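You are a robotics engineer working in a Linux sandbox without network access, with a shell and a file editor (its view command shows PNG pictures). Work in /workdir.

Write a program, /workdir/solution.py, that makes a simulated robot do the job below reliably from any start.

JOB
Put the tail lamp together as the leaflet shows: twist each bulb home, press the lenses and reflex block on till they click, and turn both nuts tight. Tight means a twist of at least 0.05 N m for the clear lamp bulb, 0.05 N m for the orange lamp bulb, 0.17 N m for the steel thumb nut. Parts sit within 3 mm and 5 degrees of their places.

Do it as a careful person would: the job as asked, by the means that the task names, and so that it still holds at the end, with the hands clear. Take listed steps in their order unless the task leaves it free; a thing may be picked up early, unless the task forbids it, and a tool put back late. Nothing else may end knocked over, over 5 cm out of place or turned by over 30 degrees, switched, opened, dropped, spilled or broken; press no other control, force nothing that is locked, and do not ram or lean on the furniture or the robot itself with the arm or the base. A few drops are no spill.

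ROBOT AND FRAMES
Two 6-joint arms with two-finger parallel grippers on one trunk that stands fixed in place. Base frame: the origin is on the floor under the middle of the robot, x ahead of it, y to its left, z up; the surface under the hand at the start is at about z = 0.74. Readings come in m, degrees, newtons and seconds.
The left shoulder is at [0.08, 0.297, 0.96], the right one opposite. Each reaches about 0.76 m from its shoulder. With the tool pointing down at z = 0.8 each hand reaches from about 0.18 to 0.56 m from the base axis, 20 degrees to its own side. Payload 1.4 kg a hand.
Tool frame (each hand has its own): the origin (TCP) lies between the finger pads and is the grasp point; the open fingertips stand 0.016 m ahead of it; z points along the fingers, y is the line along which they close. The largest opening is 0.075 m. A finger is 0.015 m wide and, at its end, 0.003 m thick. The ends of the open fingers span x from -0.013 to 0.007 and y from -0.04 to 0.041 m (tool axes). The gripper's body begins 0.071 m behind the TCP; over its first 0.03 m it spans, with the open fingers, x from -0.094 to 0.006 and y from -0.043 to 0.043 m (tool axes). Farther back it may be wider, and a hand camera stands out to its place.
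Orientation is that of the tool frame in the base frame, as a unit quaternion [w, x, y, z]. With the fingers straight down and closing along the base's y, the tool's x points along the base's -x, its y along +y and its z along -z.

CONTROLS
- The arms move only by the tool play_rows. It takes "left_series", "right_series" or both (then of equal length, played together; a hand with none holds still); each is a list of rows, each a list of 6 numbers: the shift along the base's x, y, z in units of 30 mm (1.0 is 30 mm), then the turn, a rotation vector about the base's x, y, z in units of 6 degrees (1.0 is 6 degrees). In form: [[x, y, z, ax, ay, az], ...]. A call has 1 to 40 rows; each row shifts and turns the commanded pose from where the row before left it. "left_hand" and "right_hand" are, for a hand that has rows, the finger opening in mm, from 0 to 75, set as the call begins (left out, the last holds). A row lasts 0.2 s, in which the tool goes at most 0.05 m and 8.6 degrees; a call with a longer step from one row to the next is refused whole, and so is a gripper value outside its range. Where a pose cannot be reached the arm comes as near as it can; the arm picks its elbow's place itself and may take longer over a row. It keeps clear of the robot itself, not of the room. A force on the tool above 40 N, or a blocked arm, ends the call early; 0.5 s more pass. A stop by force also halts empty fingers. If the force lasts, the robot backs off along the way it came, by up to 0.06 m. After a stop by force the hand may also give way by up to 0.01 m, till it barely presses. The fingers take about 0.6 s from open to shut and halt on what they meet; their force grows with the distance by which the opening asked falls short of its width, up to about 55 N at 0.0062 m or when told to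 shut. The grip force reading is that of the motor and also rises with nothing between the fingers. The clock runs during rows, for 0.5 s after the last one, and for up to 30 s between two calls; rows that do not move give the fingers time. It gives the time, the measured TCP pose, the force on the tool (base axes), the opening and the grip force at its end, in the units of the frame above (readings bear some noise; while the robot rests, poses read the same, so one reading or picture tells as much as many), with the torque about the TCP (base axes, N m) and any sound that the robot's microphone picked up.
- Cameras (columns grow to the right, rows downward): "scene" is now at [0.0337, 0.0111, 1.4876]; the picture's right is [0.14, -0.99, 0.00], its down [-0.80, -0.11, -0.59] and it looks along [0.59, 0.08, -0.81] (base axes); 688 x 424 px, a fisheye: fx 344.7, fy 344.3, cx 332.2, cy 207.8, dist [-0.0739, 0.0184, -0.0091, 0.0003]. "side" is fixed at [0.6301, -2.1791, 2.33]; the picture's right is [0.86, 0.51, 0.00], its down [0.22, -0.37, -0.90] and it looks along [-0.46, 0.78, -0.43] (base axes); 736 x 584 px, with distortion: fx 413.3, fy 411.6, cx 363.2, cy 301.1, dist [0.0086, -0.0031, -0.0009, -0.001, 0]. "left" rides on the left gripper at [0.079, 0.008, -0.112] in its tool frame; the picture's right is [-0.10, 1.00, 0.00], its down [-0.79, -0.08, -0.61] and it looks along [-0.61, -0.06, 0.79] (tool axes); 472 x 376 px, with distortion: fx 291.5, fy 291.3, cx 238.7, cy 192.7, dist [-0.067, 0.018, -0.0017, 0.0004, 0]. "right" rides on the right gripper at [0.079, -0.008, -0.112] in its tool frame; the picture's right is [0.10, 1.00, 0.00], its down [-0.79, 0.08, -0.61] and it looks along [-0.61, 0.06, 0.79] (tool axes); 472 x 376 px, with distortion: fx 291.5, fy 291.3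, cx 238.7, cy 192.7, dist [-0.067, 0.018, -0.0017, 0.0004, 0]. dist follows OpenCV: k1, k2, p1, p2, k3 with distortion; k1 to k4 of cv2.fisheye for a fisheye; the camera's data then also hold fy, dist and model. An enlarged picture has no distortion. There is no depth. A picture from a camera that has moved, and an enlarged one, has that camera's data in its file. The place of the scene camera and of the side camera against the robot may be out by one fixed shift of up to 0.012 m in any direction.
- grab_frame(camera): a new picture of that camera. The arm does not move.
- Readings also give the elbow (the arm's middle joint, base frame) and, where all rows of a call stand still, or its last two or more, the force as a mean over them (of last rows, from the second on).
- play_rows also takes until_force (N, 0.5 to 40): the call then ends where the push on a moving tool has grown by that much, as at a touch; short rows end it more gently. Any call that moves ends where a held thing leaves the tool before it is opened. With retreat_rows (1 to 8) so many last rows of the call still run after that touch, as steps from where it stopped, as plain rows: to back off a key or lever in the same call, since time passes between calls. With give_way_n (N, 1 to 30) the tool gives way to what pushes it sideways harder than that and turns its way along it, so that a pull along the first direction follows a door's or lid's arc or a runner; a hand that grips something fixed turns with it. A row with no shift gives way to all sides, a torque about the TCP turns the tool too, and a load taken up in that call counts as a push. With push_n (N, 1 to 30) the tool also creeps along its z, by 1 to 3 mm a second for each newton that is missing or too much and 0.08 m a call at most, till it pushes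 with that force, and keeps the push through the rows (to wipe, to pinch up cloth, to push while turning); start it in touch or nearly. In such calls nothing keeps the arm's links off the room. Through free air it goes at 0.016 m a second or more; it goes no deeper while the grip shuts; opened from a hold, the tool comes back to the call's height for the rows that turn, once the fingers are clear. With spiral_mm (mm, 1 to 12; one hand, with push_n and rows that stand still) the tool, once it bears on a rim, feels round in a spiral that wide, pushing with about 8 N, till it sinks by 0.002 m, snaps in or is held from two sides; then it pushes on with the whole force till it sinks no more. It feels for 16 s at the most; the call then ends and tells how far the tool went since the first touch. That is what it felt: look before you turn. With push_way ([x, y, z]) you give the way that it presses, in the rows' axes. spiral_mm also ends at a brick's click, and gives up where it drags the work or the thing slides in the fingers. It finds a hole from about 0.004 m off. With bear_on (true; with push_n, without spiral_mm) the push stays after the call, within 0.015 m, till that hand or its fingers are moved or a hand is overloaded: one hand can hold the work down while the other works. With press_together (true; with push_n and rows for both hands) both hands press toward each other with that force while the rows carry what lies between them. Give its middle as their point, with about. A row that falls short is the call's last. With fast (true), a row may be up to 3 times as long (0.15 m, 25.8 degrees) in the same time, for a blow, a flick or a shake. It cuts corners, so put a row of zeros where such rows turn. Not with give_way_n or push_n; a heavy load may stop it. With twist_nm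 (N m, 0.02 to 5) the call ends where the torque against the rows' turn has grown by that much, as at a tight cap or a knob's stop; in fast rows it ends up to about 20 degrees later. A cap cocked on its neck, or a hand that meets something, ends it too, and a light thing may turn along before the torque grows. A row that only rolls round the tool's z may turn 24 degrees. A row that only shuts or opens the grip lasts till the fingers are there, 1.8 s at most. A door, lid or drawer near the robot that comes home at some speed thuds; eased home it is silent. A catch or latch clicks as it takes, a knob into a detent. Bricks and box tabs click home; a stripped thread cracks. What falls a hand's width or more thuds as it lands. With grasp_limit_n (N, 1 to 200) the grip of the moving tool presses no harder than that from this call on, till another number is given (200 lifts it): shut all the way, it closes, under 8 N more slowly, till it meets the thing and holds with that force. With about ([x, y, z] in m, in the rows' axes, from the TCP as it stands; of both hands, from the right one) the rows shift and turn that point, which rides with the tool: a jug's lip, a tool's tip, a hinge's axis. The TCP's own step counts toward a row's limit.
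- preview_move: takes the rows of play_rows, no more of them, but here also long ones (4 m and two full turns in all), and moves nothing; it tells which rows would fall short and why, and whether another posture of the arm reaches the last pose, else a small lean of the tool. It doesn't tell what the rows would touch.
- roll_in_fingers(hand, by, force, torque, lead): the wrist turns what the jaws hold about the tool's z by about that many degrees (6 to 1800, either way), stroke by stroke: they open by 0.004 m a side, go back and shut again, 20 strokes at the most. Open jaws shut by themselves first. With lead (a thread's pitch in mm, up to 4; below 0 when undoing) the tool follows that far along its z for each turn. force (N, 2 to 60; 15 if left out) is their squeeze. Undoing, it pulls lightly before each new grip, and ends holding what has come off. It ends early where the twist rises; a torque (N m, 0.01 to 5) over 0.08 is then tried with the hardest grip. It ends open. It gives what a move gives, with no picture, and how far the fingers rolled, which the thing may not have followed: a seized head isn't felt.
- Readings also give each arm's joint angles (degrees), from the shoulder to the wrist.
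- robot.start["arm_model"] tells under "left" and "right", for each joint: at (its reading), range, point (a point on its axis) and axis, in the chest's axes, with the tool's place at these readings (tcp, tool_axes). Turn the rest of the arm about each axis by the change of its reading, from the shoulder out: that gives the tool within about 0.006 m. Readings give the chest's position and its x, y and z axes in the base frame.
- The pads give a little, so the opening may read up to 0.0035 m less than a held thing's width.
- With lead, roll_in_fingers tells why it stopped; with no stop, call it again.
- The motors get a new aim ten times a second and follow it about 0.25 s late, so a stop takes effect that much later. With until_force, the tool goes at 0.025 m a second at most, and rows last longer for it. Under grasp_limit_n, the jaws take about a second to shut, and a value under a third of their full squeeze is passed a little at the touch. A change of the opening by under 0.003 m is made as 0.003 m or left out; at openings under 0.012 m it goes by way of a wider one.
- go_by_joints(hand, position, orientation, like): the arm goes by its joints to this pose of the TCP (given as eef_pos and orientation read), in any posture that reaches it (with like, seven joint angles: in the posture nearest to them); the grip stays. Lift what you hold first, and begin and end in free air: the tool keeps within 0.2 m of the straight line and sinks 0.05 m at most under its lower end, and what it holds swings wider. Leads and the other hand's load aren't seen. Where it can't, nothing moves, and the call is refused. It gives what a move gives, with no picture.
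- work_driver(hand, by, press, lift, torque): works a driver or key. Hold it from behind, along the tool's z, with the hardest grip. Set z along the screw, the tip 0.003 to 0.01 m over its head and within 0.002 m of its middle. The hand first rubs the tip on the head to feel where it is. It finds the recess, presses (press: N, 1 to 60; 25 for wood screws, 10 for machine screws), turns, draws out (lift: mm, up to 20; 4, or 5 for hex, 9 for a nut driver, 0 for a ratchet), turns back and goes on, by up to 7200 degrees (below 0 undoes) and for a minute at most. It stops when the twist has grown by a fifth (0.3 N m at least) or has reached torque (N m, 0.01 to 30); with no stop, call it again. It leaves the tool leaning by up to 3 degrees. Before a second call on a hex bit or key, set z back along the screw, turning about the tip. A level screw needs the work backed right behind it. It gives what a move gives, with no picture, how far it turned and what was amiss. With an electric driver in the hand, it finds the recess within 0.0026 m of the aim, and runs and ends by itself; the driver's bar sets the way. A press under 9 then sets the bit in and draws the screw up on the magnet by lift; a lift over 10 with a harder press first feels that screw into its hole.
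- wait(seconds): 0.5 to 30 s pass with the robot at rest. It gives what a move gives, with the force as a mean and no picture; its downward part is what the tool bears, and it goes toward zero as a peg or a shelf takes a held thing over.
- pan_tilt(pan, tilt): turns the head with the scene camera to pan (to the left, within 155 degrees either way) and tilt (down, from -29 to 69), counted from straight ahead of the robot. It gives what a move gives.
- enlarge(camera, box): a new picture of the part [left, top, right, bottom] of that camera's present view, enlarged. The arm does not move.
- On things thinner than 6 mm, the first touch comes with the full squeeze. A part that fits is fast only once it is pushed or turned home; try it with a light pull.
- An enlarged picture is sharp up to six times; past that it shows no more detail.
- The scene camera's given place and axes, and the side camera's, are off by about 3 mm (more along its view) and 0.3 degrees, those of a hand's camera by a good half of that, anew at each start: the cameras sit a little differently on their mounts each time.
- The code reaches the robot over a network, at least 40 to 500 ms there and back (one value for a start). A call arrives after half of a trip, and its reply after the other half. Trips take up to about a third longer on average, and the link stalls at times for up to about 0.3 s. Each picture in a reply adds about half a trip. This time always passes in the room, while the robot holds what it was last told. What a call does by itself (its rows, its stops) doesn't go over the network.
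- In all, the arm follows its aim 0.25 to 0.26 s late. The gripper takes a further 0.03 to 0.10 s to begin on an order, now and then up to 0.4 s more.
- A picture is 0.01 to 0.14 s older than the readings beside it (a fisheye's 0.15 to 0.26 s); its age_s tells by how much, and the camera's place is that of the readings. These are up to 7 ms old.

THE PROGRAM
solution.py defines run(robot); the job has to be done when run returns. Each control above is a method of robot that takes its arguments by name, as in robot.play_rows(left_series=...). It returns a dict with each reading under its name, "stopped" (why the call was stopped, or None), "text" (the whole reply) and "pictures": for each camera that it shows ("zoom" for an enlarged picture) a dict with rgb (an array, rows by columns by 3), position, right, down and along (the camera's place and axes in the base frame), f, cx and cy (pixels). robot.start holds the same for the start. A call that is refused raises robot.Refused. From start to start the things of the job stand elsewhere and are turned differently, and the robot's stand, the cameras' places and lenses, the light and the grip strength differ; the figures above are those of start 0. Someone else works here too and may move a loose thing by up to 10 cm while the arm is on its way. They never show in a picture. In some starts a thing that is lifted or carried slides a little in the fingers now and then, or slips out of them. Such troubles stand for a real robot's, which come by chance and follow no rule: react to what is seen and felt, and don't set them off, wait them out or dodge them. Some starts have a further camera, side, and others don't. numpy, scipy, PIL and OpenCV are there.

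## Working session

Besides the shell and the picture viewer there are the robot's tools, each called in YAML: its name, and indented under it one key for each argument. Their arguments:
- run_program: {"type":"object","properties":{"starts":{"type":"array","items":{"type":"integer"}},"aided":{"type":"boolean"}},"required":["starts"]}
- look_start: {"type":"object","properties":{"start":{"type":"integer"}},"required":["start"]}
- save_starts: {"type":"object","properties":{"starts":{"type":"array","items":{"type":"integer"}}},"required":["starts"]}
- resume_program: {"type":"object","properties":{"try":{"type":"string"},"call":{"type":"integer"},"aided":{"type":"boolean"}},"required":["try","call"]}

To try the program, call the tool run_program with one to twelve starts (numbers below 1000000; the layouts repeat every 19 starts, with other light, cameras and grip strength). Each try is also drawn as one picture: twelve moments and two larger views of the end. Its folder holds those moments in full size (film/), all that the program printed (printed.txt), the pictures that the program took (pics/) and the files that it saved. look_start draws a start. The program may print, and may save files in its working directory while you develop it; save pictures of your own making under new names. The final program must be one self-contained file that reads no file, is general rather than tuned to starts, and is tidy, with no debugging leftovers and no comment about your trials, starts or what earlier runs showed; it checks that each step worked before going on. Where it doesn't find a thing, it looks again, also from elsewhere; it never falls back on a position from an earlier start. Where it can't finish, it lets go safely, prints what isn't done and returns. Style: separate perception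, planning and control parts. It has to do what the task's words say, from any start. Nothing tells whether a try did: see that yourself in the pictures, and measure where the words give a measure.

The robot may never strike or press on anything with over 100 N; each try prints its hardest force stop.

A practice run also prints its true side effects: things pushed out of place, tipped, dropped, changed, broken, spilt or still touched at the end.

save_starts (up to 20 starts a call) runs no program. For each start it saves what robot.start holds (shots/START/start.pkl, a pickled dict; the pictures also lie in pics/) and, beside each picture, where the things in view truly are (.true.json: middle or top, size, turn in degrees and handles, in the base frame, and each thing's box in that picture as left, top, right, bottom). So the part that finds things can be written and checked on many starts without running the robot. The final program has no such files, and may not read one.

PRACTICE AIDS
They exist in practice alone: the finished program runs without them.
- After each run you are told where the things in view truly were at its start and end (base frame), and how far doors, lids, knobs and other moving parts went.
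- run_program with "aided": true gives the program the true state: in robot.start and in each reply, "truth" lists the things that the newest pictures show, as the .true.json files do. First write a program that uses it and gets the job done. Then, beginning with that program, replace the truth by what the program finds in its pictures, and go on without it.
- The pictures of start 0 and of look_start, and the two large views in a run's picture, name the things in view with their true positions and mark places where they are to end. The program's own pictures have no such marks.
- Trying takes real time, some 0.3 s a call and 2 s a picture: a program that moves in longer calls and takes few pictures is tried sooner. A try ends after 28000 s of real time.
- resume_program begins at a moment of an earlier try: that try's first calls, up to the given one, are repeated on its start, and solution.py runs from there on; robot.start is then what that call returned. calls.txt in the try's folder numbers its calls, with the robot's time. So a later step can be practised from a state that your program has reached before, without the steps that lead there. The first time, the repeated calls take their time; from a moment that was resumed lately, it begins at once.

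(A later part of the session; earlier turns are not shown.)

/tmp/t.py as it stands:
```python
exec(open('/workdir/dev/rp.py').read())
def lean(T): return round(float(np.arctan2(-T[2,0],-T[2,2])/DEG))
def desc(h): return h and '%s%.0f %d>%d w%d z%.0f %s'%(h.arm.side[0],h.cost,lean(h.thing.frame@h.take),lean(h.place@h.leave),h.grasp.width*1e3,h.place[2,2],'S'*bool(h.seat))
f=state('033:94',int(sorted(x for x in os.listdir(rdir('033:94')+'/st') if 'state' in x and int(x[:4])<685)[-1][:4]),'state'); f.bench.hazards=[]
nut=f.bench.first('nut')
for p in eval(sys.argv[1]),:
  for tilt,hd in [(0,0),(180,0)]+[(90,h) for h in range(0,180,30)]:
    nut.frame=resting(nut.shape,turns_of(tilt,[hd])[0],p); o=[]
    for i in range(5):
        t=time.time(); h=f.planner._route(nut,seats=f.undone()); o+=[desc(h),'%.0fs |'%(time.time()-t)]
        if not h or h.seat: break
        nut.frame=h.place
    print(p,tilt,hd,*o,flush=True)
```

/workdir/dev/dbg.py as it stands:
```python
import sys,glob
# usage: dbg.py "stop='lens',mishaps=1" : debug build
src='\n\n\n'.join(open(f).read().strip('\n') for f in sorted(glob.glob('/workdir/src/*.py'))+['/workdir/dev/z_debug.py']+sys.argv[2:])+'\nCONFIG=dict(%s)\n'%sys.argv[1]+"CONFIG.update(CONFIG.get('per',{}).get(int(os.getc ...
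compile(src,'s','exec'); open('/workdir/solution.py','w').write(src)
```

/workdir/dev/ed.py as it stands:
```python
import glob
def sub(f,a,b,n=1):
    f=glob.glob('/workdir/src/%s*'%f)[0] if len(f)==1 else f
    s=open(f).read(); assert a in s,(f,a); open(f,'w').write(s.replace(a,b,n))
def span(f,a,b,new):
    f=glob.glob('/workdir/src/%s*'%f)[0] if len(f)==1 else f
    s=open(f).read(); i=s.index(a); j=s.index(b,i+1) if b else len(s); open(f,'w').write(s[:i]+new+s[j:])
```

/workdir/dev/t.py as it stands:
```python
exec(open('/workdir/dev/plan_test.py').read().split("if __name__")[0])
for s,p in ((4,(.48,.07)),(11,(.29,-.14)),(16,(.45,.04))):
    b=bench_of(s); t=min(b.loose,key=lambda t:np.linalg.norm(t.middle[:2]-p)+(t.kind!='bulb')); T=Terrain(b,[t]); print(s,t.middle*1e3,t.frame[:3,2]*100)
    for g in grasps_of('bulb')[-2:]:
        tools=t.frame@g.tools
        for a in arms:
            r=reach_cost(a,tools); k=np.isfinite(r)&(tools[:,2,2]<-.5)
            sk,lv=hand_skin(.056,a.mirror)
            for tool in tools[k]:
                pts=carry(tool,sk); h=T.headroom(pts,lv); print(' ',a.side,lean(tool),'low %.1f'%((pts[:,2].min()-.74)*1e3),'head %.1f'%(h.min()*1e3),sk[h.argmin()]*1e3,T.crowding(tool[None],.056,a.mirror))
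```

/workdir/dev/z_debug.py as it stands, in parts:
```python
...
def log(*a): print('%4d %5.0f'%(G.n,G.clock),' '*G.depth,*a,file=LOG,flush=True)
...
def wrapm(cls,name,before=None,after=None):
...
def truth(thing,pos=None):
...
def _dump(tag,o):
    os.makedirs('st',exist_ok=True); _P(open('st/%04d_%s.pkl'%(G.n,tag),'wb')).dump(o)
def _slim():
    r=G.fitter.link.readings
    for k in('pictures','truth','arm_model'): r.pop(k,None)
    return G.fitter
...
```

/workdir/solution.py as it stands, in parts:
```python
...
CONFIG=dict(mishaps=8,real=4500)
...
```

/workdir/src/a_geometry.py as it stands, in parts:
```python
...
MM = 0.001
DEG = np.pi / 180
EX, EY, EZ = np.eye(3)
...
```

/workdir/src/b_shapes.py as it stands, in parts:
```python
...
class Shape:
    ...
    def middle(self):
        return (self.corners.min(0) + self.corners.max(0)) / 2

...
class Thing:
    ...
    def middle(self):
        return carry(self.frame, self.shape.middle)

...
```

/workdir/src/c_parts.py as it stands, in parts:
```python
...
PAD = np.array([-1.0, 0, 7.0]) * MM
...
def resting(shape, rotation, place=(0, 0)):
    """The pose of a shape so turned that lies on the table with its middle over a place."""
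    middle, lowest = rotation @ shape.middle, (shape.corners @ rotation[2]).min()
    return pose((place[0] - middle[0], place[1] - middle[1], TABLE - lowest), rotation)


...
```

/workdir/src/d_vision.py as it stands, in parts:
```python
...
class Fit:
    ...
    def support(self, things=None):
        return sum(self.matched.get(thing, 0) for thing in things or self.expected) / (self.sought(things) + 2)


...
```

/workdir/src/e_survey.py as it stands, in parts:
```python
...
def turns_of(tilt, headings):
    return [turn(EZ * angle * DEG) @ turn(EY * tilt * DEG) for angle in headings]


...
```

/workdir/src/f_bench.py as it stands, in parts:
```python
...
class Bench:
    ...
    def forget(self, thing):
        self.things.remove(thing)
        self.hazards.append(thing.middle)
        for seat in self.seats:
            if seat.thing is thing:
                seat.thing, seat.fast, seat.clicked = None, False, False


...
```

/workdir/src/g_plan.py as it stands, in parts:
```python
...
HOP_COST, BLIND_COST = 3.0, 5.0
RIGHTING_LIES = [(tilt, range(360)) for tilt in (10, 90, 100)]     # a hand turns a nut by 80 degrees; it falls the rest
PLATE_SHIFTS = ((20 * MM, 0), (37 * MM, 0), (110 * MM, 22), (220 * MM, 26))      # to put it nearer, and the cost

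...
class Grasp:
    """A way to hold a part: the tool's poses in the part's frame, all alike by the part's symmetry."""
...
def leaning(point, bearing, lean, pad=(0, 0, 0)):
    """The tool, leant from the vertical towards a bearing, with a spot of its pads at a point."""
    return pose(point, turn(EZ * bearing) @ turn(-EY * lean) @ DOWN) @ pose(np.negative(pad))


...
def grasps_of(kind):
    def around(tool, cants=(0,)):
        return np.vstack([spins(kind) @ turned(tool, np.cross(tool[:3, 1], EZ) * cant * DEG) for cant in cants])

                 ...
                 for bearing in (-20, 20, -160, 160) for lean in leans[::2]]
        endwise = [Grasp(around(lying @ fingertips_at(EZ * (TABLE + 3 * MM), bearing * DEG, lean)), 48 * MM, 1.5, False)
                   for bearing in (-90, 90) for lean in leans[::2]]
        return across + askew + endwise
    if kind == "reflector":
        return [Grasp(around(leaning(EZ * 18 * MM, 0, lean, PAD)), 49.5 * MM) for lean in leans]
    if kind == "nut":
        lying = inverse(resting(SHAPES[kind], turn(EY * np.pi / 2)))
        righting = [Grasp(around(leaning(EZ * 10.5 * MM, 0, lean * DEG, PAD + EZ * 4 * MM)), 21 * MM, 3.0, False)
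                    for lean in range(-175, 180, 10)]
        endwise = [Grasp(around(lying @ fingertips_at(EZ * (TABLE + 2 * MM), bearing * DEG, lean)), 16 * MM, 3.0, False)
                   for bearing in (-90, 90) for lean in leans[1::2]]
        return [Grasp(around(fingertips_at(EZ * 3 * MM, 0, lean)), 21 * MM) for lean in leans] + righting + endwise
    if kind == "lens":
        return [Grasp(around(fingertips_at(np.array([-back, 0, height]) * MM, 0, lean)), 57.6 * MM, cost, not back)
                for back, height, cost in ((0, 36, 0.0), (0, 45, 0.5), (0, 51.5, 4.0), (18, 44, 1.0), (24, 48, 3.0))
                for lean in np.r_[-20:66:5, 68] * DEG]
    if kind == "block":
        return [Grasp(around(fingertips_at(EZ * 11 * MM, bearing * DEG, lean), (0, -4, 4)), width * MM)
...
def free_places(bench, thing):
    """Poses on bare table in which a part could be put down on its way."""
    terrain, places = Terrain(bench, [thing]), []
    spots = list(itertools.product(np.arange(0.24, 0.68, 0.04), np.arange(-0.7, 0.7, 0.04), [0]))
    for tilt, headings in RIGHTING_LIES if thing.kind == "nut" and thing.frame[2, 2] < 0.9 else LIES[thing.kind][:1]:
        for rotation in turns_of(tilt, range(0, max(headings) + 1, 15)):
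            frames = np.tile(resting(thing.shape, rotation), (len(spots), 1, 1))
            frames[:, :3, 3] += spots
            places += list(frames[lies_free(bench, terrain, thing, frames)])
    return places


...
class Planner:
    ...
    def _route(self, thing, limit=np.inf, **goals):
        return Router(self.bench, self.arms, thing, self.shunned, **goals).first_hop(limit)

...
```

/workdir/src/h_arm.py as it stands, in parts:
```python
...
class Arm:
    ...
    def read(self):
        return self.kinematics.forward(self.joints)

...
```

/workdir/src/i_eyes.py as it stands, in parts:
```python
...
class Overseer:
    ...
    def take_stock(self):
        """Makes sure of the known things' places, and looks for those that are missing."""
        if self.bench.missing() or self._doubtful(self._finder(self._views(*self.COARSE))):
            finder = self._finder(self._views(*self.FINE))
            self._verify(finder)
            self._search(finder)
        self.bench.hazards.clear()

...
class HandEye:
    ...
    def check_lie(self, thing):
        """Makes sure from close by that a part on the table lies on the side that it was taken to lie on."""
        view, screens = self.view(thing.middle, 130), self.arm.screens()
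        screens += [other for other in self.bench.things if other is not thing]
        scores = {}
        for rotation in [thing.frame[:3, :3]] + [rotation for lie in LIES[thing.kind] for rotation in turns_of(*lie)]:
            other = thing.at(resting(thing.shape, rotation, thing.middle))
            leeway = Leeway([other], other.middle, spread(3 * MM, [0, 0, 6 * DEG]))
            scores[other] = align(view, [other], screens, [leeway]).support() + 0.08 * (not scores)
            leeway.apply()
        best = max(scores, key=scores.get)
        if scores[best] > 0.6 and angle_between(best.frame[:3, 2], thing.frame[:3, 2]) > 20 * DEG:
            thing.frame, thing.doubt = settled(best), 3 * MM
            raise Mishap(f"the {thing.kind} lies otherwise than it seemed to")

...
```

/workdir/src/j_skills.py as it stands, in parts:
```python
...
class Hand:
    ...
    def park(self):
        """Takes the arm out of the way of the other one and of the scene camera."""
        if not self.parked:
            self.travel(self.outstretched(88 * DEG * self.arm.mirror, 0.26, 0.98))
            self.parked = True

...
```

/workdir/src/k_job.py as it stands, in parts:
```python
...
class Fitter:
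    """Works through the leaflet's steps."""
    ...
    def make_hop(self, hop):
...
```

```bash
cd /workdir; cat > /tmp/e.py <<'E'
exec(open('/workdir/dev/ed.py').read())
sub('g','''turns_of(tilt, range(0, max(headings) + 1, 15))''','''turns_of(tilt, sorted({angle // 15 * 15 for angle in headings}))''')
sub('g','''RIGHTING_LIES = [(tilt, range(360)) for tilt in (10, 90, 100)]     # a hand turns a nut by 80 degrees; it falls the rest
''','''# Where to leave a toppled nut on its way: a hand can turn it by 80 degrees, and it falls the rest.
RIGHTING_LIES = [(tilt, range(0, 360, 30)) for tilt in (10, 90, 100)]
''')
sub('g','''        righting = [Grasp(around(leaning(EZ * 10.5 * MM, 0, lean * DEG, PAD + EZ * 4 * MM)), 21 * MM, 3.0, False)
                    for lean in range(-175, 180, 10)]
''','''        righting = [Grasp(around(leaning(EZ * height * MM, 0, lean * DEG, PAD + EZ * 4 * MM)), 21 * MM, cost, False)
                    for height, cost, some in ((10.5, 3.0, range(-135, 136, 10)), (6.0, 4.0, (-135, 145)))
                    for lean in some]
''')
E
python /tmp/e.py; sed -i 's/for tilt,hd in .*:/for tilt,hd in [(180,0),(90,0),(90,200)]:/; s/nut.frame=h.place/nut.frame=settled(nut.at(h.place))/' /tmp/t.py; (python /tmp/t.py "(.64,.18)" > /tmp/a.txt & python /tmp/t.py "(.55,.3)" > /tmp/b.txt; wait); cat /tmp/a.txt /tmp/b.txt
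cat > exp/topple.py <<'E'
_fetch=Fitter.fetch
def fetch(self,seats):
    todo=CONFIG['topple']
    if todo:
        self.park(); self.overseer.take_stock()
        nuts=[t for t in self.bench.parts if t.kind=='nut']; nut=min(nuts,key=lambda t:(round(t.frame[2,2]),t.middle[0])) if todo[0]>100 else max(nuts,key=lambda t:(round(t.frame[2,2]),-t.middle[0]))
        pl=[resting(nut.shape,R,(x,y)) for R in turns_of(todo[0],range(0,360,30)) for x in np.arange(.36,.6,.04) for y in np.arange(.1,.5,.04)]
        hop=self.planner._route(nut,places=pl); self.make_hop(hop)
        if abs(hop.place[2,2]-np.cos(todo[0]*DEG))<.01:
            t=todo.pop(0)
            if not todo:
                for n in nuts: self.bench.forget(n)
        return
    _fetch(self,seats)
Fitter.fetch=fetch
Fitter.twist_home=lambda s,seat:None
wrapm(HandEye,'check_lie',lambda s,t:(FITS.clear(),_dump('eye',(_slim(),s,(t,),{}))),lambda s,r,t:log('check_lie',' '.join('%.0f'%(100*f.support()) for f,_ in FITS),truth(t)))
E
python dev/dbg.py "mishaps=8,real=2000,skip=['reflector','bulb','lens','block','rim'],topple=[80,80],per={96:dict(topple=[80,170]),113:dict(topple=[80,170])}" exp/topple.py
```

```text
(0.64, 0.18) 180 0 l38 45>-35 w21 z-0  72s | l16 -35>45 w21 z1  18s | r5 5>5 w21 z1 S 1s |
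(0.64, 0.18) 90 0 l26 35>35 w21 z0  42s | l16 -35>45 w21 z1  18s | r5 5>5 w21 z1 S 1s |
(0.64, 0.18) 90 200 l17 45>-35 w21 z1  26s | l5 -5>-5 w21 z1 S 1s |
(0.55, 0.3) 180 0 l38 -35>45 w21 z-0  85s | l25 -5>-5 w21 z0  23s | l16 -35>45 w21 z1  19s | r5 5>5 w21 z1 S 1s |
(0.55, 0.3) 90 0 l25 -5>-5 w16 z0  30s | l16 -35>45 w21 z1  18s | r5 5>5 w21 z1 S 1s |
(0.55, 0.3) 90 200 l25 5>-5 w16 z0  28s | l16 -35>45 w21 z1  18s | r5 5>5 w21 z1 S 1s |
```

run_program:
  starts: [95,96]
  aided: true

```text
start 95: the program ran to its end; ended at 364 s after 201 calls; force stops 0; side effects: none; picture: runs/034_start95/film.png
truly, at the start (base frame, m): lamp back plate middle [0.54, 0.065, 0.758], turned -90.0 degrees; lamp reflector middle [0.374, 0.388, 0.751], turned -94.0 degrees; lamp reflector middle [0.382, 0.281, 0.751], turned 2.0 degrees; lamp reflector middle [0.58, 0.351, 0.751], turned 130.0 degrees; lamp reflector middle [0.343, 0.119, 0.751], turned -39.0 degrees; lamp rim middle [0.659, 0.056, 0.746], turned -82.0 degrees; clear lamp bulb middle [0.439, -0.174, 0.751], turned -147.0 degrees; orange lamp bulb middle [0.38, 0.033, 0.751], turned -90.0 degrees; clear lamp bulb middle [0.689, 0.289, 0.751], turned 56.0 degrees; clear lamp bulb middle [0.452, 0.425, 0.751], turned 146.0 degrees; red lens middle [0.418, -0.258, 0.769], turned 64.0 degrees; orange lens middle [0.538, -0.288, 0.769], turned 67.0 degrees; clear lens middle [0.522, -0.168, 0.769], turned 79.0 degrees; red lens middle [0.648, -0.198, 0.769], turned -168.0 degrees; red reflex block middle [0.389, -0.07, 0.753], turned -144.0 degrees; steel thumb nut middle [0.512, 0.292, 0.748], turned -28.0 degrees
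truly, at the end (base frame, m): lamp back plate middle [0.54, 0.065, 0.758], turned -90.0 degrees; lamp reflector middle [0.374, 0.388, 0.751], turned -94.0 degrees; lamp reflector middle [0.382, 0.281, 0.751], turned 2.0 degrees; lamp reflector middle [0.58, 0.351, 0.751], turned 130.0 degrees; lamp reflector middle [0.343, 0.119, 0.751], turned -39.0 degrees; lamp rim middle [0.659, 0.056, 0.746], turned -82.0 degrees; clear lamp bulb middle [0.439, -0.174, 0.751], turned -147.0 degrees; orange lamp bulb middle [0.38, 0.033, 0.751], turned -90.0 degrees; clear lamp bulb middle [0.689, 0.289, 0.751], turned 56.0 degrees; clear lamp bulb middle [0.452, 0.425, 0.751], turned 146.0 degrees; red lens middle [0.418, -0.258, 0.769], turned 64.0 degrees; orange lens middle [0.538, -0.288, 0.769], turned 67.0 degrees; clear lens middle [0.522, -0.168, 0.769], turned 79.0 degrees; red lens middle [0.648, -0.198, 0.769], turned -168.0 degrees; red reflex block middle [0.389, -0.07, 0.753], turned -144.0 degrees; steel thumb nut middle [0.539, 0.233, 0.778], turned -69.0 degrees
Mishap: the nut lies otherwise than it seemed to.
Mishap: the nut lies otherwise than it seemed to.

start 96: the program ran to its end; ended at 429 s after 221 calls; force stops 0; side effects: none; picture: runs/034_start96/film.png
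truly, at the start (base frame, m): lamp back plate middle [0.532, -0.021, 0.758], turned -90.0 degrees; lamp reflector middle [0.373, 0.093, 0.751], turned -57.0 degrees; lamp reflector middle [0.419, 0.292, 0.751], turned 114.0 degrees; lamp reflector middle [0.672, 0.253, 0.751], turned 114.0 degrees; lamp reflector middle [0.687, 0.399, 0.751], turned 96.0 degrees; lamp rim middle [0.638, 0.011, 0.746], turned -93.0 degrees; clear lamp bulb middle [0.451, -0.212, 0.751], turned 155.0 degrees; orange lamp bulb middle [0.371, -0.205, 0.751], turned -162.0 degrees; clear lamp bulb middle [0.376, 0.198, 0.751], turned -174.0 degrees; clear lamp bulb middle [0.503, 0.285, 0.751], turned -98.0 degrees; red lens middle [0.604, -0.344, 0.769], turned -19.0 degrees; orange lens middle [0.456, -0.29, 0.769], turned -86.0 degrees; clear lens middle [0.446, -0.416, 0.769], turned 56.0 degrees; red lens middle [0.659, -0.254, 0.769], turned 102.0 degrees; red reflex block middle [0.402, -0.092, 0.753], turned 118.0 degrees; steel thumb nut middle [0.538, 0.224, 0.748], turned -67.0 degrees
truly, at the end (base frame, m): lamp back plate middle [0.531, -0.021, 0.758], turned -90.0 degrees; lamp reflector middle [0.373, 0.093, 0.751], turned -57.0 degrees; lamp reflector middle [0.419, 0.292, 0.751], turned 114.0 degrees; lamp reflector middle [0.672, 0.253, 0.751], turned 114.0 degrees; lamp reflector middle [0.687, 0.399, 0.751], turned 96.0 degrees; lamp rim middle [0.638, 0.011, 0.746], turned -93.0 degrees; clear lamp bulb middle [0.451, -0.212, 0.751], turned 155.0 degrees; orange lamp bulb middle [0.371, -0.205, 0.751], turned -162.0 degrees; clear lamp bulb middle [0.376, 0.198, 0.751], turned -174.0 degrees; clear lamp bulb middle [0.503, 0.285, 0.751], turned -98.0 degrees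; red lens middle [0.604, -0.344, 0.769], turned -19.0 degrees; orange lens middle [0.456, -0.29, 0.769], turned -86.0 degrees; clear lens middle [0.446, -0.416, 0.769], turned 56.0 degrees; red lens middle [0.659, -0.254, 0.769], turned 102.0 degrees; red reflex block middle [0.402, -0.092, 0.753], turned 118.0 degrees; steel thumb nut middle [0.531, -0.189, 0.778], turned -168.0 degrees
Mishap: the nut lies otherwise than it seemed to.
```

```bash
cd /workdir; dev/sum.sh 034; for s in 95 96; do dev/lg 034:$s 30 999 'PICK|check_lie|inspect|MISH'; done
```

```text
== 034_start95
 |31 Lnut 45>-35t |54 Lnut 45>-35t F:nut F:nut |81 Lnut 15>15 **83 the nut lies otherwise than it seemed to** |87 Lnut 15>15 **89 the nut lies otherwise than it seemed to** |93 Lnut -35>45t |114 Lnut 15>15 m. |145 Lnut -35>45t |172 Rnut 20>20 m.
END 201 t=364 undone 0 real 317 cpu 78
== 034_start96
 |31 Lnut 45>-35t |50 Lnut 45>-35t F:nut F:nut |81 Lnut 15>15 **83 the nut lies otherwise than it seemed to** |87 Lnut 15>15 m. |124 Lnut -35>45t |145 Lnut -5>-5t |168 Lnut -35>45t |192 Rnut 15>15 m.
END 221 t=429 undone 0 real 358 cpu 71
31 PICK left grey nut [509.9 292.2 748.] lean 45 > -35 [403.9 453.2] cost 5.0 q [-8. 38.9 117.2 -14.4 25.6 -28.6]
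33 check_lie 85 85 45 36 39 39 48 49 72 60 39 43 40 43 49 46 49 47 48 46 35 T[-227. -28. 8.] tilt 0 est[-226.2 -28. 8.]
45 inspect nut x1 sup 0.90 [0. -0. -0.3] [0.1 -0.1 -0.1] op 20.2 T[-227. -31. 31.] tilt 0 est[-227.8 -28. 31.5] 
54 PICK left grey nut [683.6 393.6 748.] lean 45 > -35 [480. 252.1] cost 5.2 q [8.3 68.7 58. 8.5 1.1 -1.]
56 check_lie 89 90 41 38 40 49 45 41 44 54 42 44 44 45 42 45 38 45 50 35 37 T far
66 inspect nut x1 sup 0.97 [0.4 -0.1 -0.5] [-0. -0.4 0.] op 20.7 T far 
81 PICK left grey nut [398.5 464.4 748.] lean 15 > 15 left nut cost 5.0 q [25.2 37.5 108. 19.8 1.3 -4.4]
83 check_lie 44 44 33 40 38 34 35 36 73 73 40 44 43 42 42 39 33 65 49 37 50 T[-397. -141. 10.] tilt 90 est[-397.7 -140.1 10.4]
83 MISHAP the nut lies otherwise than it seemed to
87 PICK left grey nut [477.5 264.4 748.] lean 15 > 15 left nut cost 5.0 q [-4.4 44.9 94.3 26.1 0.8 -2.8]
89 check_lie 40 40 44 38 37 69 80 80 33 37 46 42 42 44 43 52 54 34 40 42 46 T far
89 MISHAP the nut lies otherwise than it seemed to
93 PICK left grey nut [397.4 463.2 750.4] lean -35 > 45 [399.3 538.8] cost 15.9 q [45.5 53.4 94.4 42.3 -33.5 -72.4]
95 check_lie 84 49 33 53 53 37 37 78 78 84 40 40 59 46 34 38 64 77 62 28 46 T[-397. -141. 10.] tilt 90 est[-397.4 -140. 10.4]
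105 inspect nut x1 sup 0.87 [-0.5 0. -0.4] [-0.4 -0.4 0.6] op 19.6 T[-399. -140. 34.] tilt 90 est[-399.7 -139.1 34.7] 
114 PICK left grey nut [401.3 537.9 748.] lean 15 > 15 left nut cost 5.0 q [33.7 44.1 95.5 26.1 4. -14.2]
116 check_lie 89 88 40 46 45 39 43 34 31 33 40 28 25 32 27 33 32 33 27 32 46 T[-471. -138. 8.] tilt 0 est[-472.2 -135.8 8.]
126 inspect nut x1 sup 0.94 [-0.5 -0.1 -0.4] [0.2 -0.3 -0.1] op 20.2 T[-471. -137. 32.] tilt 0 est[-473. -136.1 32.4] 
129 inspect nut x1 sup 0.93 [0.1 -0. -0.1] [0.2 -0.1 -0.1] op 20.2 T[-169. -2. 69.] tilt 0 est[-168.3 0. 67.7] 
136 inspect nut x1 sup 0.93 [-0.1 0. 0.1] [-0.1 -0.1 0.] op 20.2 T[-169. -1. 44.] tilt 0 est[-168.1 0.7 42.] 
145 PICK left grey nut [478. 264.1 750.4] lean -35 > 45 [438.6 -20.] cost 16.8 q [13.8 59.8 80.8 47.6 -34.3 -76.2]
147 check_lie 84 44 60 41 40 53 75 81 62 47 49 53 50 42 37 76 80 36 38 36 47 T far
163 inspect nut x1 sup 0.82 [-0.1 0.1 -0.1] [-0.3 0.1 0.4] op 19.6 T far 
172 PICK right grey nut [439.3 -20.6 748.] lean 20 > 20 right nut cost 5.1 q [35.9 47.2 89.9 22.9 1.6 -3.8]
174 check_lie 86 86 36 37 47 49 46 33 40 28 37 18 34 25 29 30 31 31 35 39 42 T far
184 inspect nut x1 sup 0.95 [-0.8 0.2 0.7] [-0.1 0.9 0.] op 19.6 T far 
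187 inspect nut x1 sup 0.93 [-0.1 -0. 0.1] [0.1 -0.1 -0.] op 19.6 T far 
194 inspect nut x1 sup 0.94 [-0.1 -0. 0.1] [0. 0.1 -0.] op 19.6 T far 
31 PICK left grey nut [465.4 236.6 748.] lean 45 > -35 [400. 372.1] cost 4.9 q [-8.8 30.8 137.2 -33. -1.6 1.6]
33 check_lie 85 83 35 38 40 40 40 36 45 39 39 37 44 48 28 46 45 46 41 41 34 T far
41 inspect nut x1 sup 0.91 [-1. 0.1 1.2] [0.2 -0.1 -0.2] op 19.6 T far 
50 PICK left grey nut [402.7 381.8 750.2] lean 45 > -35 [400. 378.6] cost 12.3 q [-2.7 39.8 110.6 39.3 44.2 -103.7]
52 check_lie 77 30 46 33 43 39 71 77 50 45 44 49 31 39 40 51 56 39 31 34 33 T[-396. -130. 10.] tilt 90 est[-396.2 -130.9 10.2]
66 inspect nut x1 sup 0.85 [-0.7 -0.1 0.2] [0.1 -1.2 0.1] op 19.6 T[-395. -131. 33.] tilt 90 est[-396. -132.1 33.9] 
81 PICK left grey nut [399.5 375.4 748.] lean 15 > 15 left nut cost 4.9 q [11.9 29.3 122. 14. -0.6 2.4]
83 check_lie 64 64 27 35 38 35 39 35 36 34 41 30 32 31 32 24 40 29 35 40 74 T far
83 MISHAP the nut lies otherwise than it seemed to
87 PICK left grey nut [539.1 229.9 748.] lean 15 > 15 left nut cost 4.9 q [-9. 53.5 76.9 34.8 -0.3 0.9]
89 check_lie 80 82 44 35 38 35 36 56 32 36 32 33 27 39 34 26 36 34 37 39 44 T[-245. 6. 8.] tilt 0 est[-244.6 5.8 8.]
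101 inspect nut x1 sup 0.92 [-0.5 -0. 0.4] [0. 0.4 -0.] op 20.4 T[-246. 5. 29.] tilt 0 est[-246.8 6.5 29.4] 
104 inspect nut x1 sup 0.93 [-0.1 0. 0.1] [-0.1 -0.1 0.] op 20.4 T[-168. -3. 65.] tilt 0 est[-167.1 -2.2 64.3] 
115 inspect nut x1 sup 0.93 [-0.1 0. 0.1] [-0.1 0.1 0.] op 20.4 T[-169. -1. 43.] tilt 0 est[-168.1 0.9 41.4] 
124 PICK left grey nut [402.7 378.3 748.] lean -35 > 45 [393.2 456.1] cost 38.1 q [32. 55.1 91.2 54.2 -29.2 -52.9]
126 check_lie 97 85 40 35 33 35 36 37 32 34 34 35 37 40 36 34 37 39 30 32 97 T far
136 inspect nut x1 sup 0.93 [-1. -0. 0.8] [0.2 -0.5 0.1] op 19.6 T[-392. -128. 32.] tilt 179 est[-393.3 -128.2 30.3] 
145 PICK left grey nut [399.4 458. 749.9] lean -5 > -5 [400. 372.] cost 25.1 q [25.2 49.6 86.3 49.4 -0.5 -3.4]
147 check_lie 91 52 50 92 55 39 32 47 56 55 35 41 44 50 33 42 34 52 55 34 48 T[-471. -133. 10.] tilt 90 est[-472.4 -133.1 9.9]
159 inspect nut x1 sup 0.92 [-0.1 -0.2 -1.1] [0.1 -0.6 -0.8] op 19.6 T[-472. -132. 32.] tilt 90 est[-472.6 -132.1 33.6] 
168 PICK left grey nut [398.6 379.4 749.9] lean -35 > 45 [438.6 -140.] cost 15.9 q [33.2 53.8 94. 51.9 -29.9 -54.4]
170 check_lie 80 53 66 49 42 42 79 85 42 38 54 53 56 38 45 77 72 34 33 37 49 T[-392. -134. 10.] tilt 90 est[-393.9 -133.9 9.9]
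182 inspect nut x1 sup 0.86 [-0.2 0.1 -0.1] [-0.5 -0.3 0.7] op 19.6 T[-392. -134. 32.] tilt 90 est[-392.9 -133.2 32.2] 
192 PICK right grey nut [438.6 -139.1 748.] lean 15 > 15 right nut cost 4.9 q [22.6 40.9 101.3 22.9 -0.7 2.7]
194 check_lie 83 82 40 37 39 38 33 15 33 32 20 23 33 30 25 21 34 31 37 34 39 T[125. -93. 8.] tilt 0 est[124.7 -93.9 8.]
204 inspect nut x1 sup 0.86 [-0.2 0.2 0.3] [0.3 0.3 -0.1] op 20.8 T[125. -94. 30.] tilt 0 est[123.9 -94.3 30.7] 
207 inspect nut x1 sup 0.92 [-0.1 0.1 0.2] [-0.1 -0. 0.] op 20.8 T[168. 1. 69.] tilt 0 est[167.2 0.5 67.6] 
214 inspect nut x1 sup 0.89 [0. 0. -0.] [-0. 0.2 0.] op 20.8 T[169. 0. 44.] tilt 1 est[168.2 0.3 42.6] 
```

```bash
cd /workdir; sed -i 's/+ 0.08 \* (not scores)/+ 0.03 * (not scores)/' src/i_eyes.py; sed -n 76,156p src/a_geometry.py; dev/lg 033:86 222 282 PICK; grep -n "chest\|CHEST" -r exp/*.py | head -5
```

```text
def heading(frame):
    return np.arctan2(frame[1, 0], frame[0, 0])


def wrap(angle, period=2 * np.pi):
    return (angle + period / 2) % period - period / 2


def angle_between(first, second):
    return np.arccos(np.clip(unit(first) @ unit(second), -1, 1))


class Kinematics:
    """Closed-form model of an arm. Joints: yaw, shoulder, elbow, pitch, swing, roll."""

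    OUTSET, UPPER, FORE, WRIST = 0.02, 0.264, 0.25225, 0.074
    FORE_BEND = -13.76 * DEG
    TOOL = np.array([0.044, 0.0, 0.1663])
    LOW = np.array([-140.0, -86, 12, -87, -86, -116]) * DEG
    HIGH = np.array([140.0, 116, 172, 87, 86, 116]) * DEG

    def __init__(self, side):
        self.mirror = 1.0 if side == "left" else -1.0
        self.root = np.array([0.06, 0.3 * self.mirror, 0.96])

    def within_limits(self, joints, margin):
        return np.clip(joints, self.LOW + margin, self.HIGH - margin)

    def chain(self, joints):
        """Tool pose, and a point and the axis of each joint."""
        yaw, shoulder, elbow, pitch, swing, roll = joints
        out = np.array([np.cos(yaw), np.sin(yaw), 0.0])
        across = np.array([-out[1], out[0], 0.0])

        def ray(angle):
            return np.sin(angle) * out + np.cos(angle) * EZ

        lead = ray(shoulder + elbow + pitch)
        hinge = ray(shoulder + elbow + pitch + np.pi / 2)
        points = np.cumsum([self.root, self.OUTSET * out, self.UPPER * ray(shoulder),
                            self.FORE * ray(shoulder + elbow + self.FORE_BEND),
                            self.WRIST * lead, np.zeros(3)], axis=0)
        z = np.cos(swing) * lead + np.sin(swing) * across
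        level = np.cos(swing) * across - np.sin(swing) * lead
        rotation = np.stack([np.cos(roll) * hinge + np.sin(roll) * level,
                             np.cos(roll) * level - np.sin(roll) * hinge, z], axis=1)
        axes = np.array([EZ, across, across, across, -hinge, z])
        return pose(points[5] + rotation @ self.TOOL, rotation), points, axes

    def forward(self, joints):
        return self.chain(joints)[0]

    def jacobian(self, joints):
        tool, points, axes = self.chain(joints)
        return np.hstack([np.cross(axes, tool[:3, 3] - points), axes]).T

    def solve(self, tools, offsets=0.0):
        """Joints for one pose or a stack of poses, and their room to the limits (below 0: unreachable).

        offsets tells by how much the joints stand beyond their readings."""
        rotation = tools[..., :3, :3]
        x, z = rotation[..., 0], rotation[..., 2]
        wrist = tools[..., :3, 3] - rotation @ self.TOOL - self.root
        yaw = np.arctan2(wrist[..., 1], wrist[..., 0])
        cos, sin = np.cos(yaw), np.sin(yaw)
        swing = np.arcsin(np.clip(z[..., 1] * cos - z[..., 0] * sin, -1, 1))
        lead = np.arctan2(z[..., 0] * cos + z[..., 1] * sin, z[..., 2]) % (2 * np.pi)
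        hinge = np.stack([np.cos(lead) * cos, np.cos(lead) * sin, -np.sin(lead)], axis=-1)
        roll = np.arctan2(-np.sum(rotation[..., 1] * hinge, -1), np.sum(x * hinge, -1))
        out = np.hypot(wrist[..., 0], wrist[..., 1]) - self.OUTSET - self.WRIST * np.sin(lead)
        up = wrist[..., 2] - self.WRIST * np.cos(lead)
        span = np.hypot(out, up)
        bend = np.arccos(np.clip((span ** 2 - self.UPPER ** 2 - self.FORE ** 2)
                                 / (2 * self.UPPER * self.FORE), -1, 1))
        shoulder = np.arctan2(out, up) - np.arctan2(self.FORE * np.sin(bend),
                                                    self.UPPER + self.FORE * np.cos(bend))
        elbow = bend - self.FORE_BEND
        joints = np.stack([yaw, shoulder, elbow, lead - shoulder - elbow, swing, roll], axis=-1)
        room = np.minimum(joints - offsets - self.LOW, self.HIGH - joints + offsets).min(axis=-1)
        stretch = np.minimum(self.UPPER + self.FORE - span, 0) * 10
        return joints, np.minimum(room, (bend - 20 * DEG) / 2 + stretch)
222 PICK left grey reflector [192.7 155.8 751.3] lean -20 > -20 TAIL reflector cost 8.3 q [-54.4 32.9 124.9 42.4 1.1 4.3]
228 PICK right grey reflector [192.8 156. 751.3] lean 40 > 40 TAIL reflector cost 10.3 q [66.7 63.6 60.1 68. 38.6 -108.5]
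234 PICK left grey reflector [192.8 156. 751.3] lean -20 > -20 TAIL reflector cost 10.3 q [-54.4 32.9 124.9 42.4 1.1 4.3]
240 PICK right grey reflector [192.7 155.8 751.3] lean 40 > 40 TAIL reflector cost 12.3 q [66.7 63.5 60.2 67.9 38.6 -108.5]
246 PICK left grey reflector [192.7 155.8 751.3] lean -20 > -20 TAIL reflector cost 12.3 q [-54.4 32.9 124.9 42.4 1.1 4.3]
260 PICK left grey reflector [192.2 156. 751.3] lean -20 > -20 TAIL reflector cost 14.3 q [-54.5 32.8 125. 42.3 1.1 4.3]
274 PICK left grey reflector [192.2 156. 751.3] lean -20 > -20 TAIL reflector cost 16.3 q [-54.5 32.8 125. 42.3 1.1 4.3]
280 PICK right grey reflector [192.7 155.8 751.3] lean 40 > 40 TAIL reflector cost 14.3 q [66.7 63.6 60.2 68. 38.6 -108.6]
```

View /workdir/runs/033_start86/film.png

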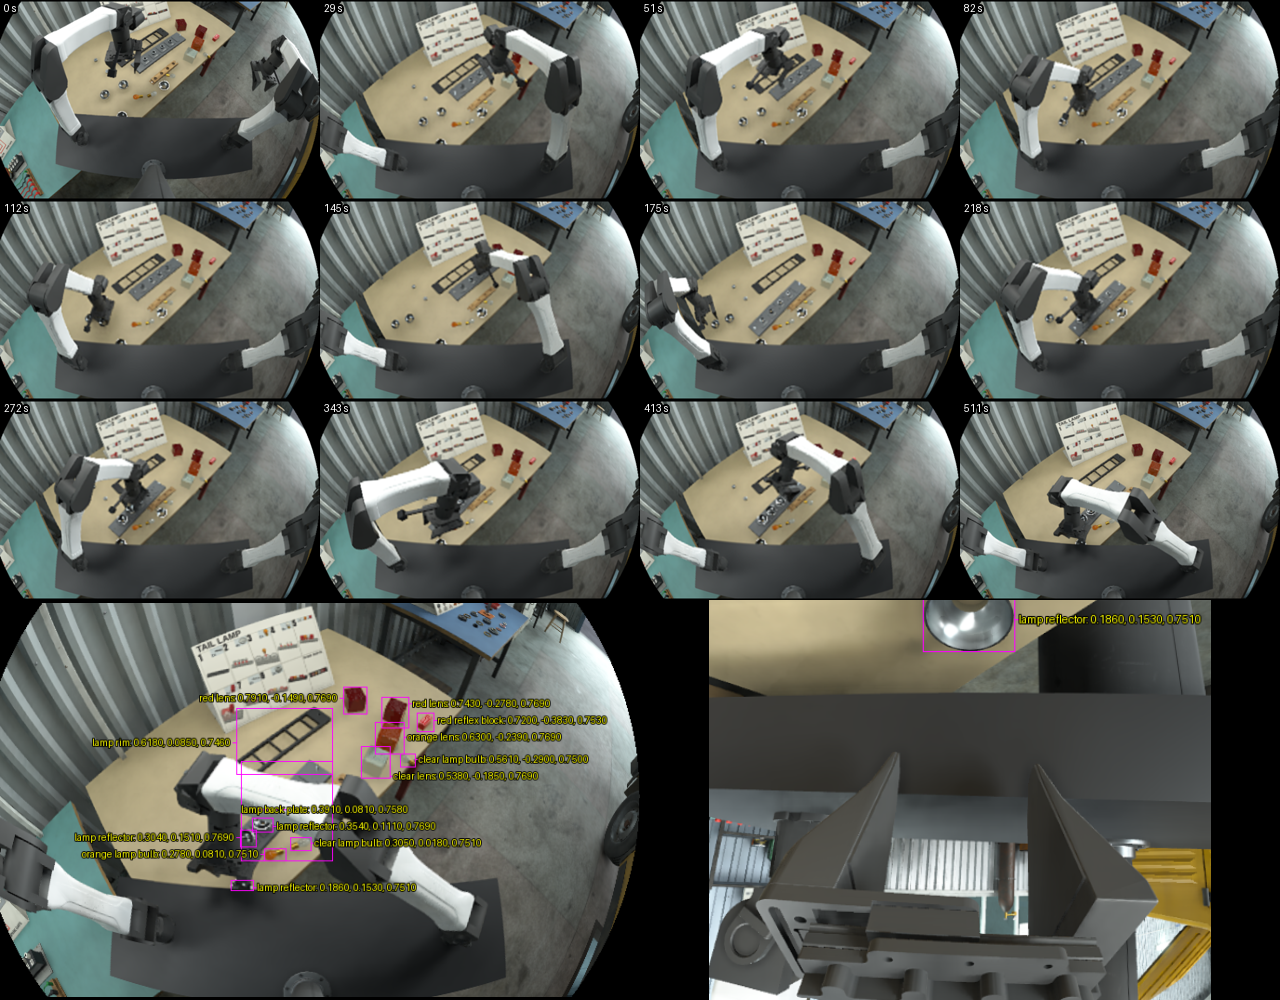

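```bash
cd /workdir && ls && wc -l src/* && cat src/c_parts.py
```

```text
data
dev
exp
old
pics
runs
shots
solution.py
src
start0
view
   156 src/a_geometry.py
   208 src/b_shapes.py
   157 src/c_parts.py
   220 src/d_vision.py
   242 src/e_survey.py
   189 src/f_bench.py
   402 src/g_plan.py
   221 src/h_arm.py
   231 src/i_eyes.py
   267 src/j_skills.py
   154 src/k_job.py
  2447 total
# The lamp, in millimetres. The plate's x runs from the STOP bay to the reflex block.
BAYS = (-112.0, -48.0, 16.0, 80.0)      # STOP, TURN, BACK, TAIL
BLOCK_BAY = 127.0
STUDS = (-168.3, 168.3)
PLATE_TOP, BOSS_TOP, SOCKET_TOP, STUD_TOP = 11.6, 16.8, 32.1, 37.0
REFLECTOR_FOOT, BULB_FOOT = 17.6, 20.0
RIM_TOP = 11.5
GLASS_MIDDLE = 34.3
BULB_TILT = 80      # degrees from upright, as a bulb lies on the table
RACK_HOLES, RACK_FLOOR, RACK_TOP = (-66.0, -22.0, 22.0, 66.0), 4.0, 13.3

# Spots of the fingers in tool axes: where they hold a part, and where they press on one.
PAD = np.array([-1.0, 0, 7.0]) * MM
FINGERTIP = np.array([4.0, 0, 16.0]) * MM
FINGER_TAPER = 0.27


def plate_shape():
    shape = Shape()
    shape.block(0, 183.0, 38.75, 4.0, PLATE_TOP, fillet=1.0, foot=0.2)
    shape.rectangle(0, 183.7, 39.5, 0, upward=-1.0, weight=0.4)
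    shape.solids = [Solid(box_corners((-183, 183), (-38.75, 38.75), (0, PLATE_TOP)))]
    for x in BAYS:
        shape.block(x, 26.1, 26.1, PLATE_TOP, BOSS_TOP, fillet=1.0, foot=1.0)
        shape.lathe(x, [(10.1, BOSS_TOP), (10.1, SOCKET_TOP)], weight=0.4)
        shape.ring(x, 10.1, SOCKET_TOP, fillet=0.3, weight=0.6)
        shape.ring(x, 7.7, SOCKET_TOP, outward=-1.0, fillet=0.3, weight=1.5)
    shape.block(BLOCK_BAY, 9.15, 26.1, PLATE_TOP, BOSS_TOP, fillet=1.0, foot=1.0)
    for x in STUDS:
        shape.lathe(x, [(2.4, PLATE_TOP), (2.4, STUD_TOP)], weight=0.5)
    return shape


def rim_shape():
    shape = Shape()
    shape.rectangle(0, 182.8, 38.75, RIM_TOP, fillet=0.7, trim=6)
    shape.rectangle(0, 182.8, 38.75, 0, upward=-1.0, weight=0.4, trim=6)
    windows = [(x, 29.9) for x in BAYS] + [(BLOCK_BAY, 12.9)]
    for x, half in windows:
        shape.rectangle(x, half, 29.9, RIM_TOP, outward=-1.0, fillet=0.7)
        shape.rectangle(x, half, 29.9, 0, outward=-1.0, upward=-1.0, weight=0.4)
    for x in STUDS:
        shape.ring(x, 3.4, RIM_TOP, outward=-1.0)
    ends = [-183] + [x + side * half for x, half in windows for side in (-1, 1)] + [183]
    shape.solids += [Solid(box_corners(x, (-39, 39), (0, RIM_TOP))) for x in zip(ends[::2], ends[1::2])]
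    shape.solids += [Solid(box_corners((-183, 183), (30 * side, 39 * side), (0, RIM_TOP))) for side in (-1, 1)]
    return shape


def reflector_shape():
    shape = Shape()
    shape.ring(0, 24.75, 22.6)
    shape.ring(0, 23.45, 22.6, outward=0, weight=0.5)
    shape.ring(0, 10.7, 6.1, outward=0, weight=1.5)
    shape.ring(0, 24.75, 13.6, upward=-1.0)
    shape.ring(0, 13.85, 4.8, upward=-1.0, weight=0.5)
    shape.ring(0, 13.85, -0.35, upward=-1.0)
    shape.lathe(0, [(13.85, 0), (13.85, 4.8)])
    shape.solids.append(Solid(round_corners([(13.85, 4.8), (24.9, 13.6), (24.9, 22.6)], count=16), open_top=True))
    return shape


def bulb_shape():
    shape = Shape()
    shape.lathe(0, [(7.35, 0), (7.35, 17.8)])
    shape.ring(0, 7.35, 0, upward=-1.0, fillet=0.8)
    shape.ring(0, 7.35, 17.8)
    neck = [(7.35, 17.8), (11.45, 28.8)]
    shape.lathe(0, neck)
    shape.dome(GLASS_MIDDLE, 12.5, 13.6, 28.8)
    dome = [(12.5 * np.cos(a), GLASS_MIDDLE + 13.6 * np.sin(a)) for a in np.linspace(0, 1.5, 5)]
    shape.solids[-1] = Solid(round_corners(neck + dome), glass=True)
    return shape


def nut_shape():
    """A knurled head on a narrower collar."""
    shape = Shape()
    shape.ring(0, 10.4, 16.0)
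    shape.ring(0, 3.95, 16.0, outward=0, weight=2.0)
    shape.ring(0, 10.4, 5.0, upward=-1.0, weight=0.6)
    shape.ring(0, 7.35, 0, upward=-1.0, weight=0.6)
    shape.ring(0, 3.95, 0, outward=0, upward=-1.0, weight=2.0)
    shape.lathe(0, [(7.35, 0), (7.35, 5.0)], weight=0.3)
    shape.lathe(0, [(10.4, 5.0), (10.4, 16.0)], weight=0.3)
    return shape


def box_shape(half_x, half_y, top):
    shape = Shape()
    shape.block(0, half_x, half_y, 0, top, fillet=1.0)
    return shape


def rack_shape():
    shape = Shape()
    shape.block(0, 85.0, 14.7, 0, RACK_TOP)
    for x in RACK_HOLES:
        shape.ring(x, 8.15, RACK_TOP, outward=-1.0, weight=1.5)
    shape.solids += [Solid(box_corners((85 * side, 95 * side), (-15, 15), (0, 4))) for side in (-1, 1)]
    return shape


def bare_shape(*bodies):
    shape = Shape()
    shape.solids += [Solid(corners) for corners in bodies]
    return shape


def finger_shape(side):
    """A finger in tool axes, with its pad at y = 0."""
    cuts = [(16, -4, 3), (6, -14, 5.5), (-9, -30, 9.5), (-37, -60, 18.5), (-57, -96, 25), (-71, -96, 25)]
    return bare_shape(*([corner for z, x, y in pair for corner in box_corners((x, 6.5), (0, side * y), (z,))]
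                        for pair in zip(cuts, cuts[1:])))


def open_fingers_shape():
    """The outline of the wide open fingers, as their own camera sees it."""
    shape = bare_shape(box_corners((-45, -44), (-60, 60), (-37, -36)))
    cuts = [(14, -5.6, 3.1), (8, -11.1, 4.2), (0, -17.7, 5.6), (-10, -23.7, 7.3), (-22, -31.5, 12.1), (-37, -42.1, 18.5)]
    for side, pair in itertools.product((-1, 1), zip(cuts, cuts[1:])):
        shape.line(*[(x, side * 37.5, z) for z, x, _ in pair], -side * EY, EZ, trim=0.5)
        shape.line(*[(6.5, side * (37.5 + y), z) for z, _, y in pair], EX, EZ, trim=0.5)
    return shape


def palm_shape():
    return bare_shape(box_corners((-98, 7), (-46, 46), (-95, -60)), round_corners([(31, -95), (36, -200)], -44))


def boom_shape(mirror):
    """The hand's camera on its boom."""
    camera = carry(pose((87, 8 * mirror, -122), turn(-EY * 37.5 * DEG)), box_corners(*[(-12, 12)] * 3))
    return bare_shape(box_corners((-20, 80), (8 * mirror - 7, 8 * mirror + 7), (-128, -116)), camera)


SHAPES = {"plate": plate_shape(), "rim": rim_shape(), "rack": rack_shape(), "reflector": reflector_shape(),
          "bulb": bulb_shape(), "nut": nut_shape(), "lens": box_shape(28.8, 28.8, 57.7),
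          "block": box_shape(11.8, 28.8, 26.0)}
SYMMETRY = {"plate": 1, "rim": 1, "block": 2, "lens": 4, "reflector": 36, "bulb": 36, "nut": 36}
FINGERS = {side: finger_shape(side) for side in (-1, 1)}
OPEN_FINGERS = open_fingers_shape()
PALM = palm_shape()
CHEST = Thing("chest", bare_shape(box_corners((-200, 150), (-360, 360), (0, 205))), pose(EZ * TABLE))
HAZARD = Thing("hazard", bare_shape(round_corners([(140, 0), (140, 60)])), np.eye(4))
BOOMS = {mirror: boom_shape(mirror) for mirror in (-1, 1)}


def resting(shape, rotation, place=(0, 0)):
    """The pose of a shape so turned that lies on the table with its middle over a place."""
    middle, lowest = rotation @ shape.middle, (shape.corners @ rotation[2]).min()
    return pose((place[0] - middle[0], place[1] - middle[1], TABLE - lowest), rotation)


def spins(kind):
    """The turns about its own axis that leave a part as it was."""
    return np.array([pose(rotation=turn(EZ * 2 * np.pi * step / SYMMETRY[kind])) for step in range(SYMMETRY[kind])])
```

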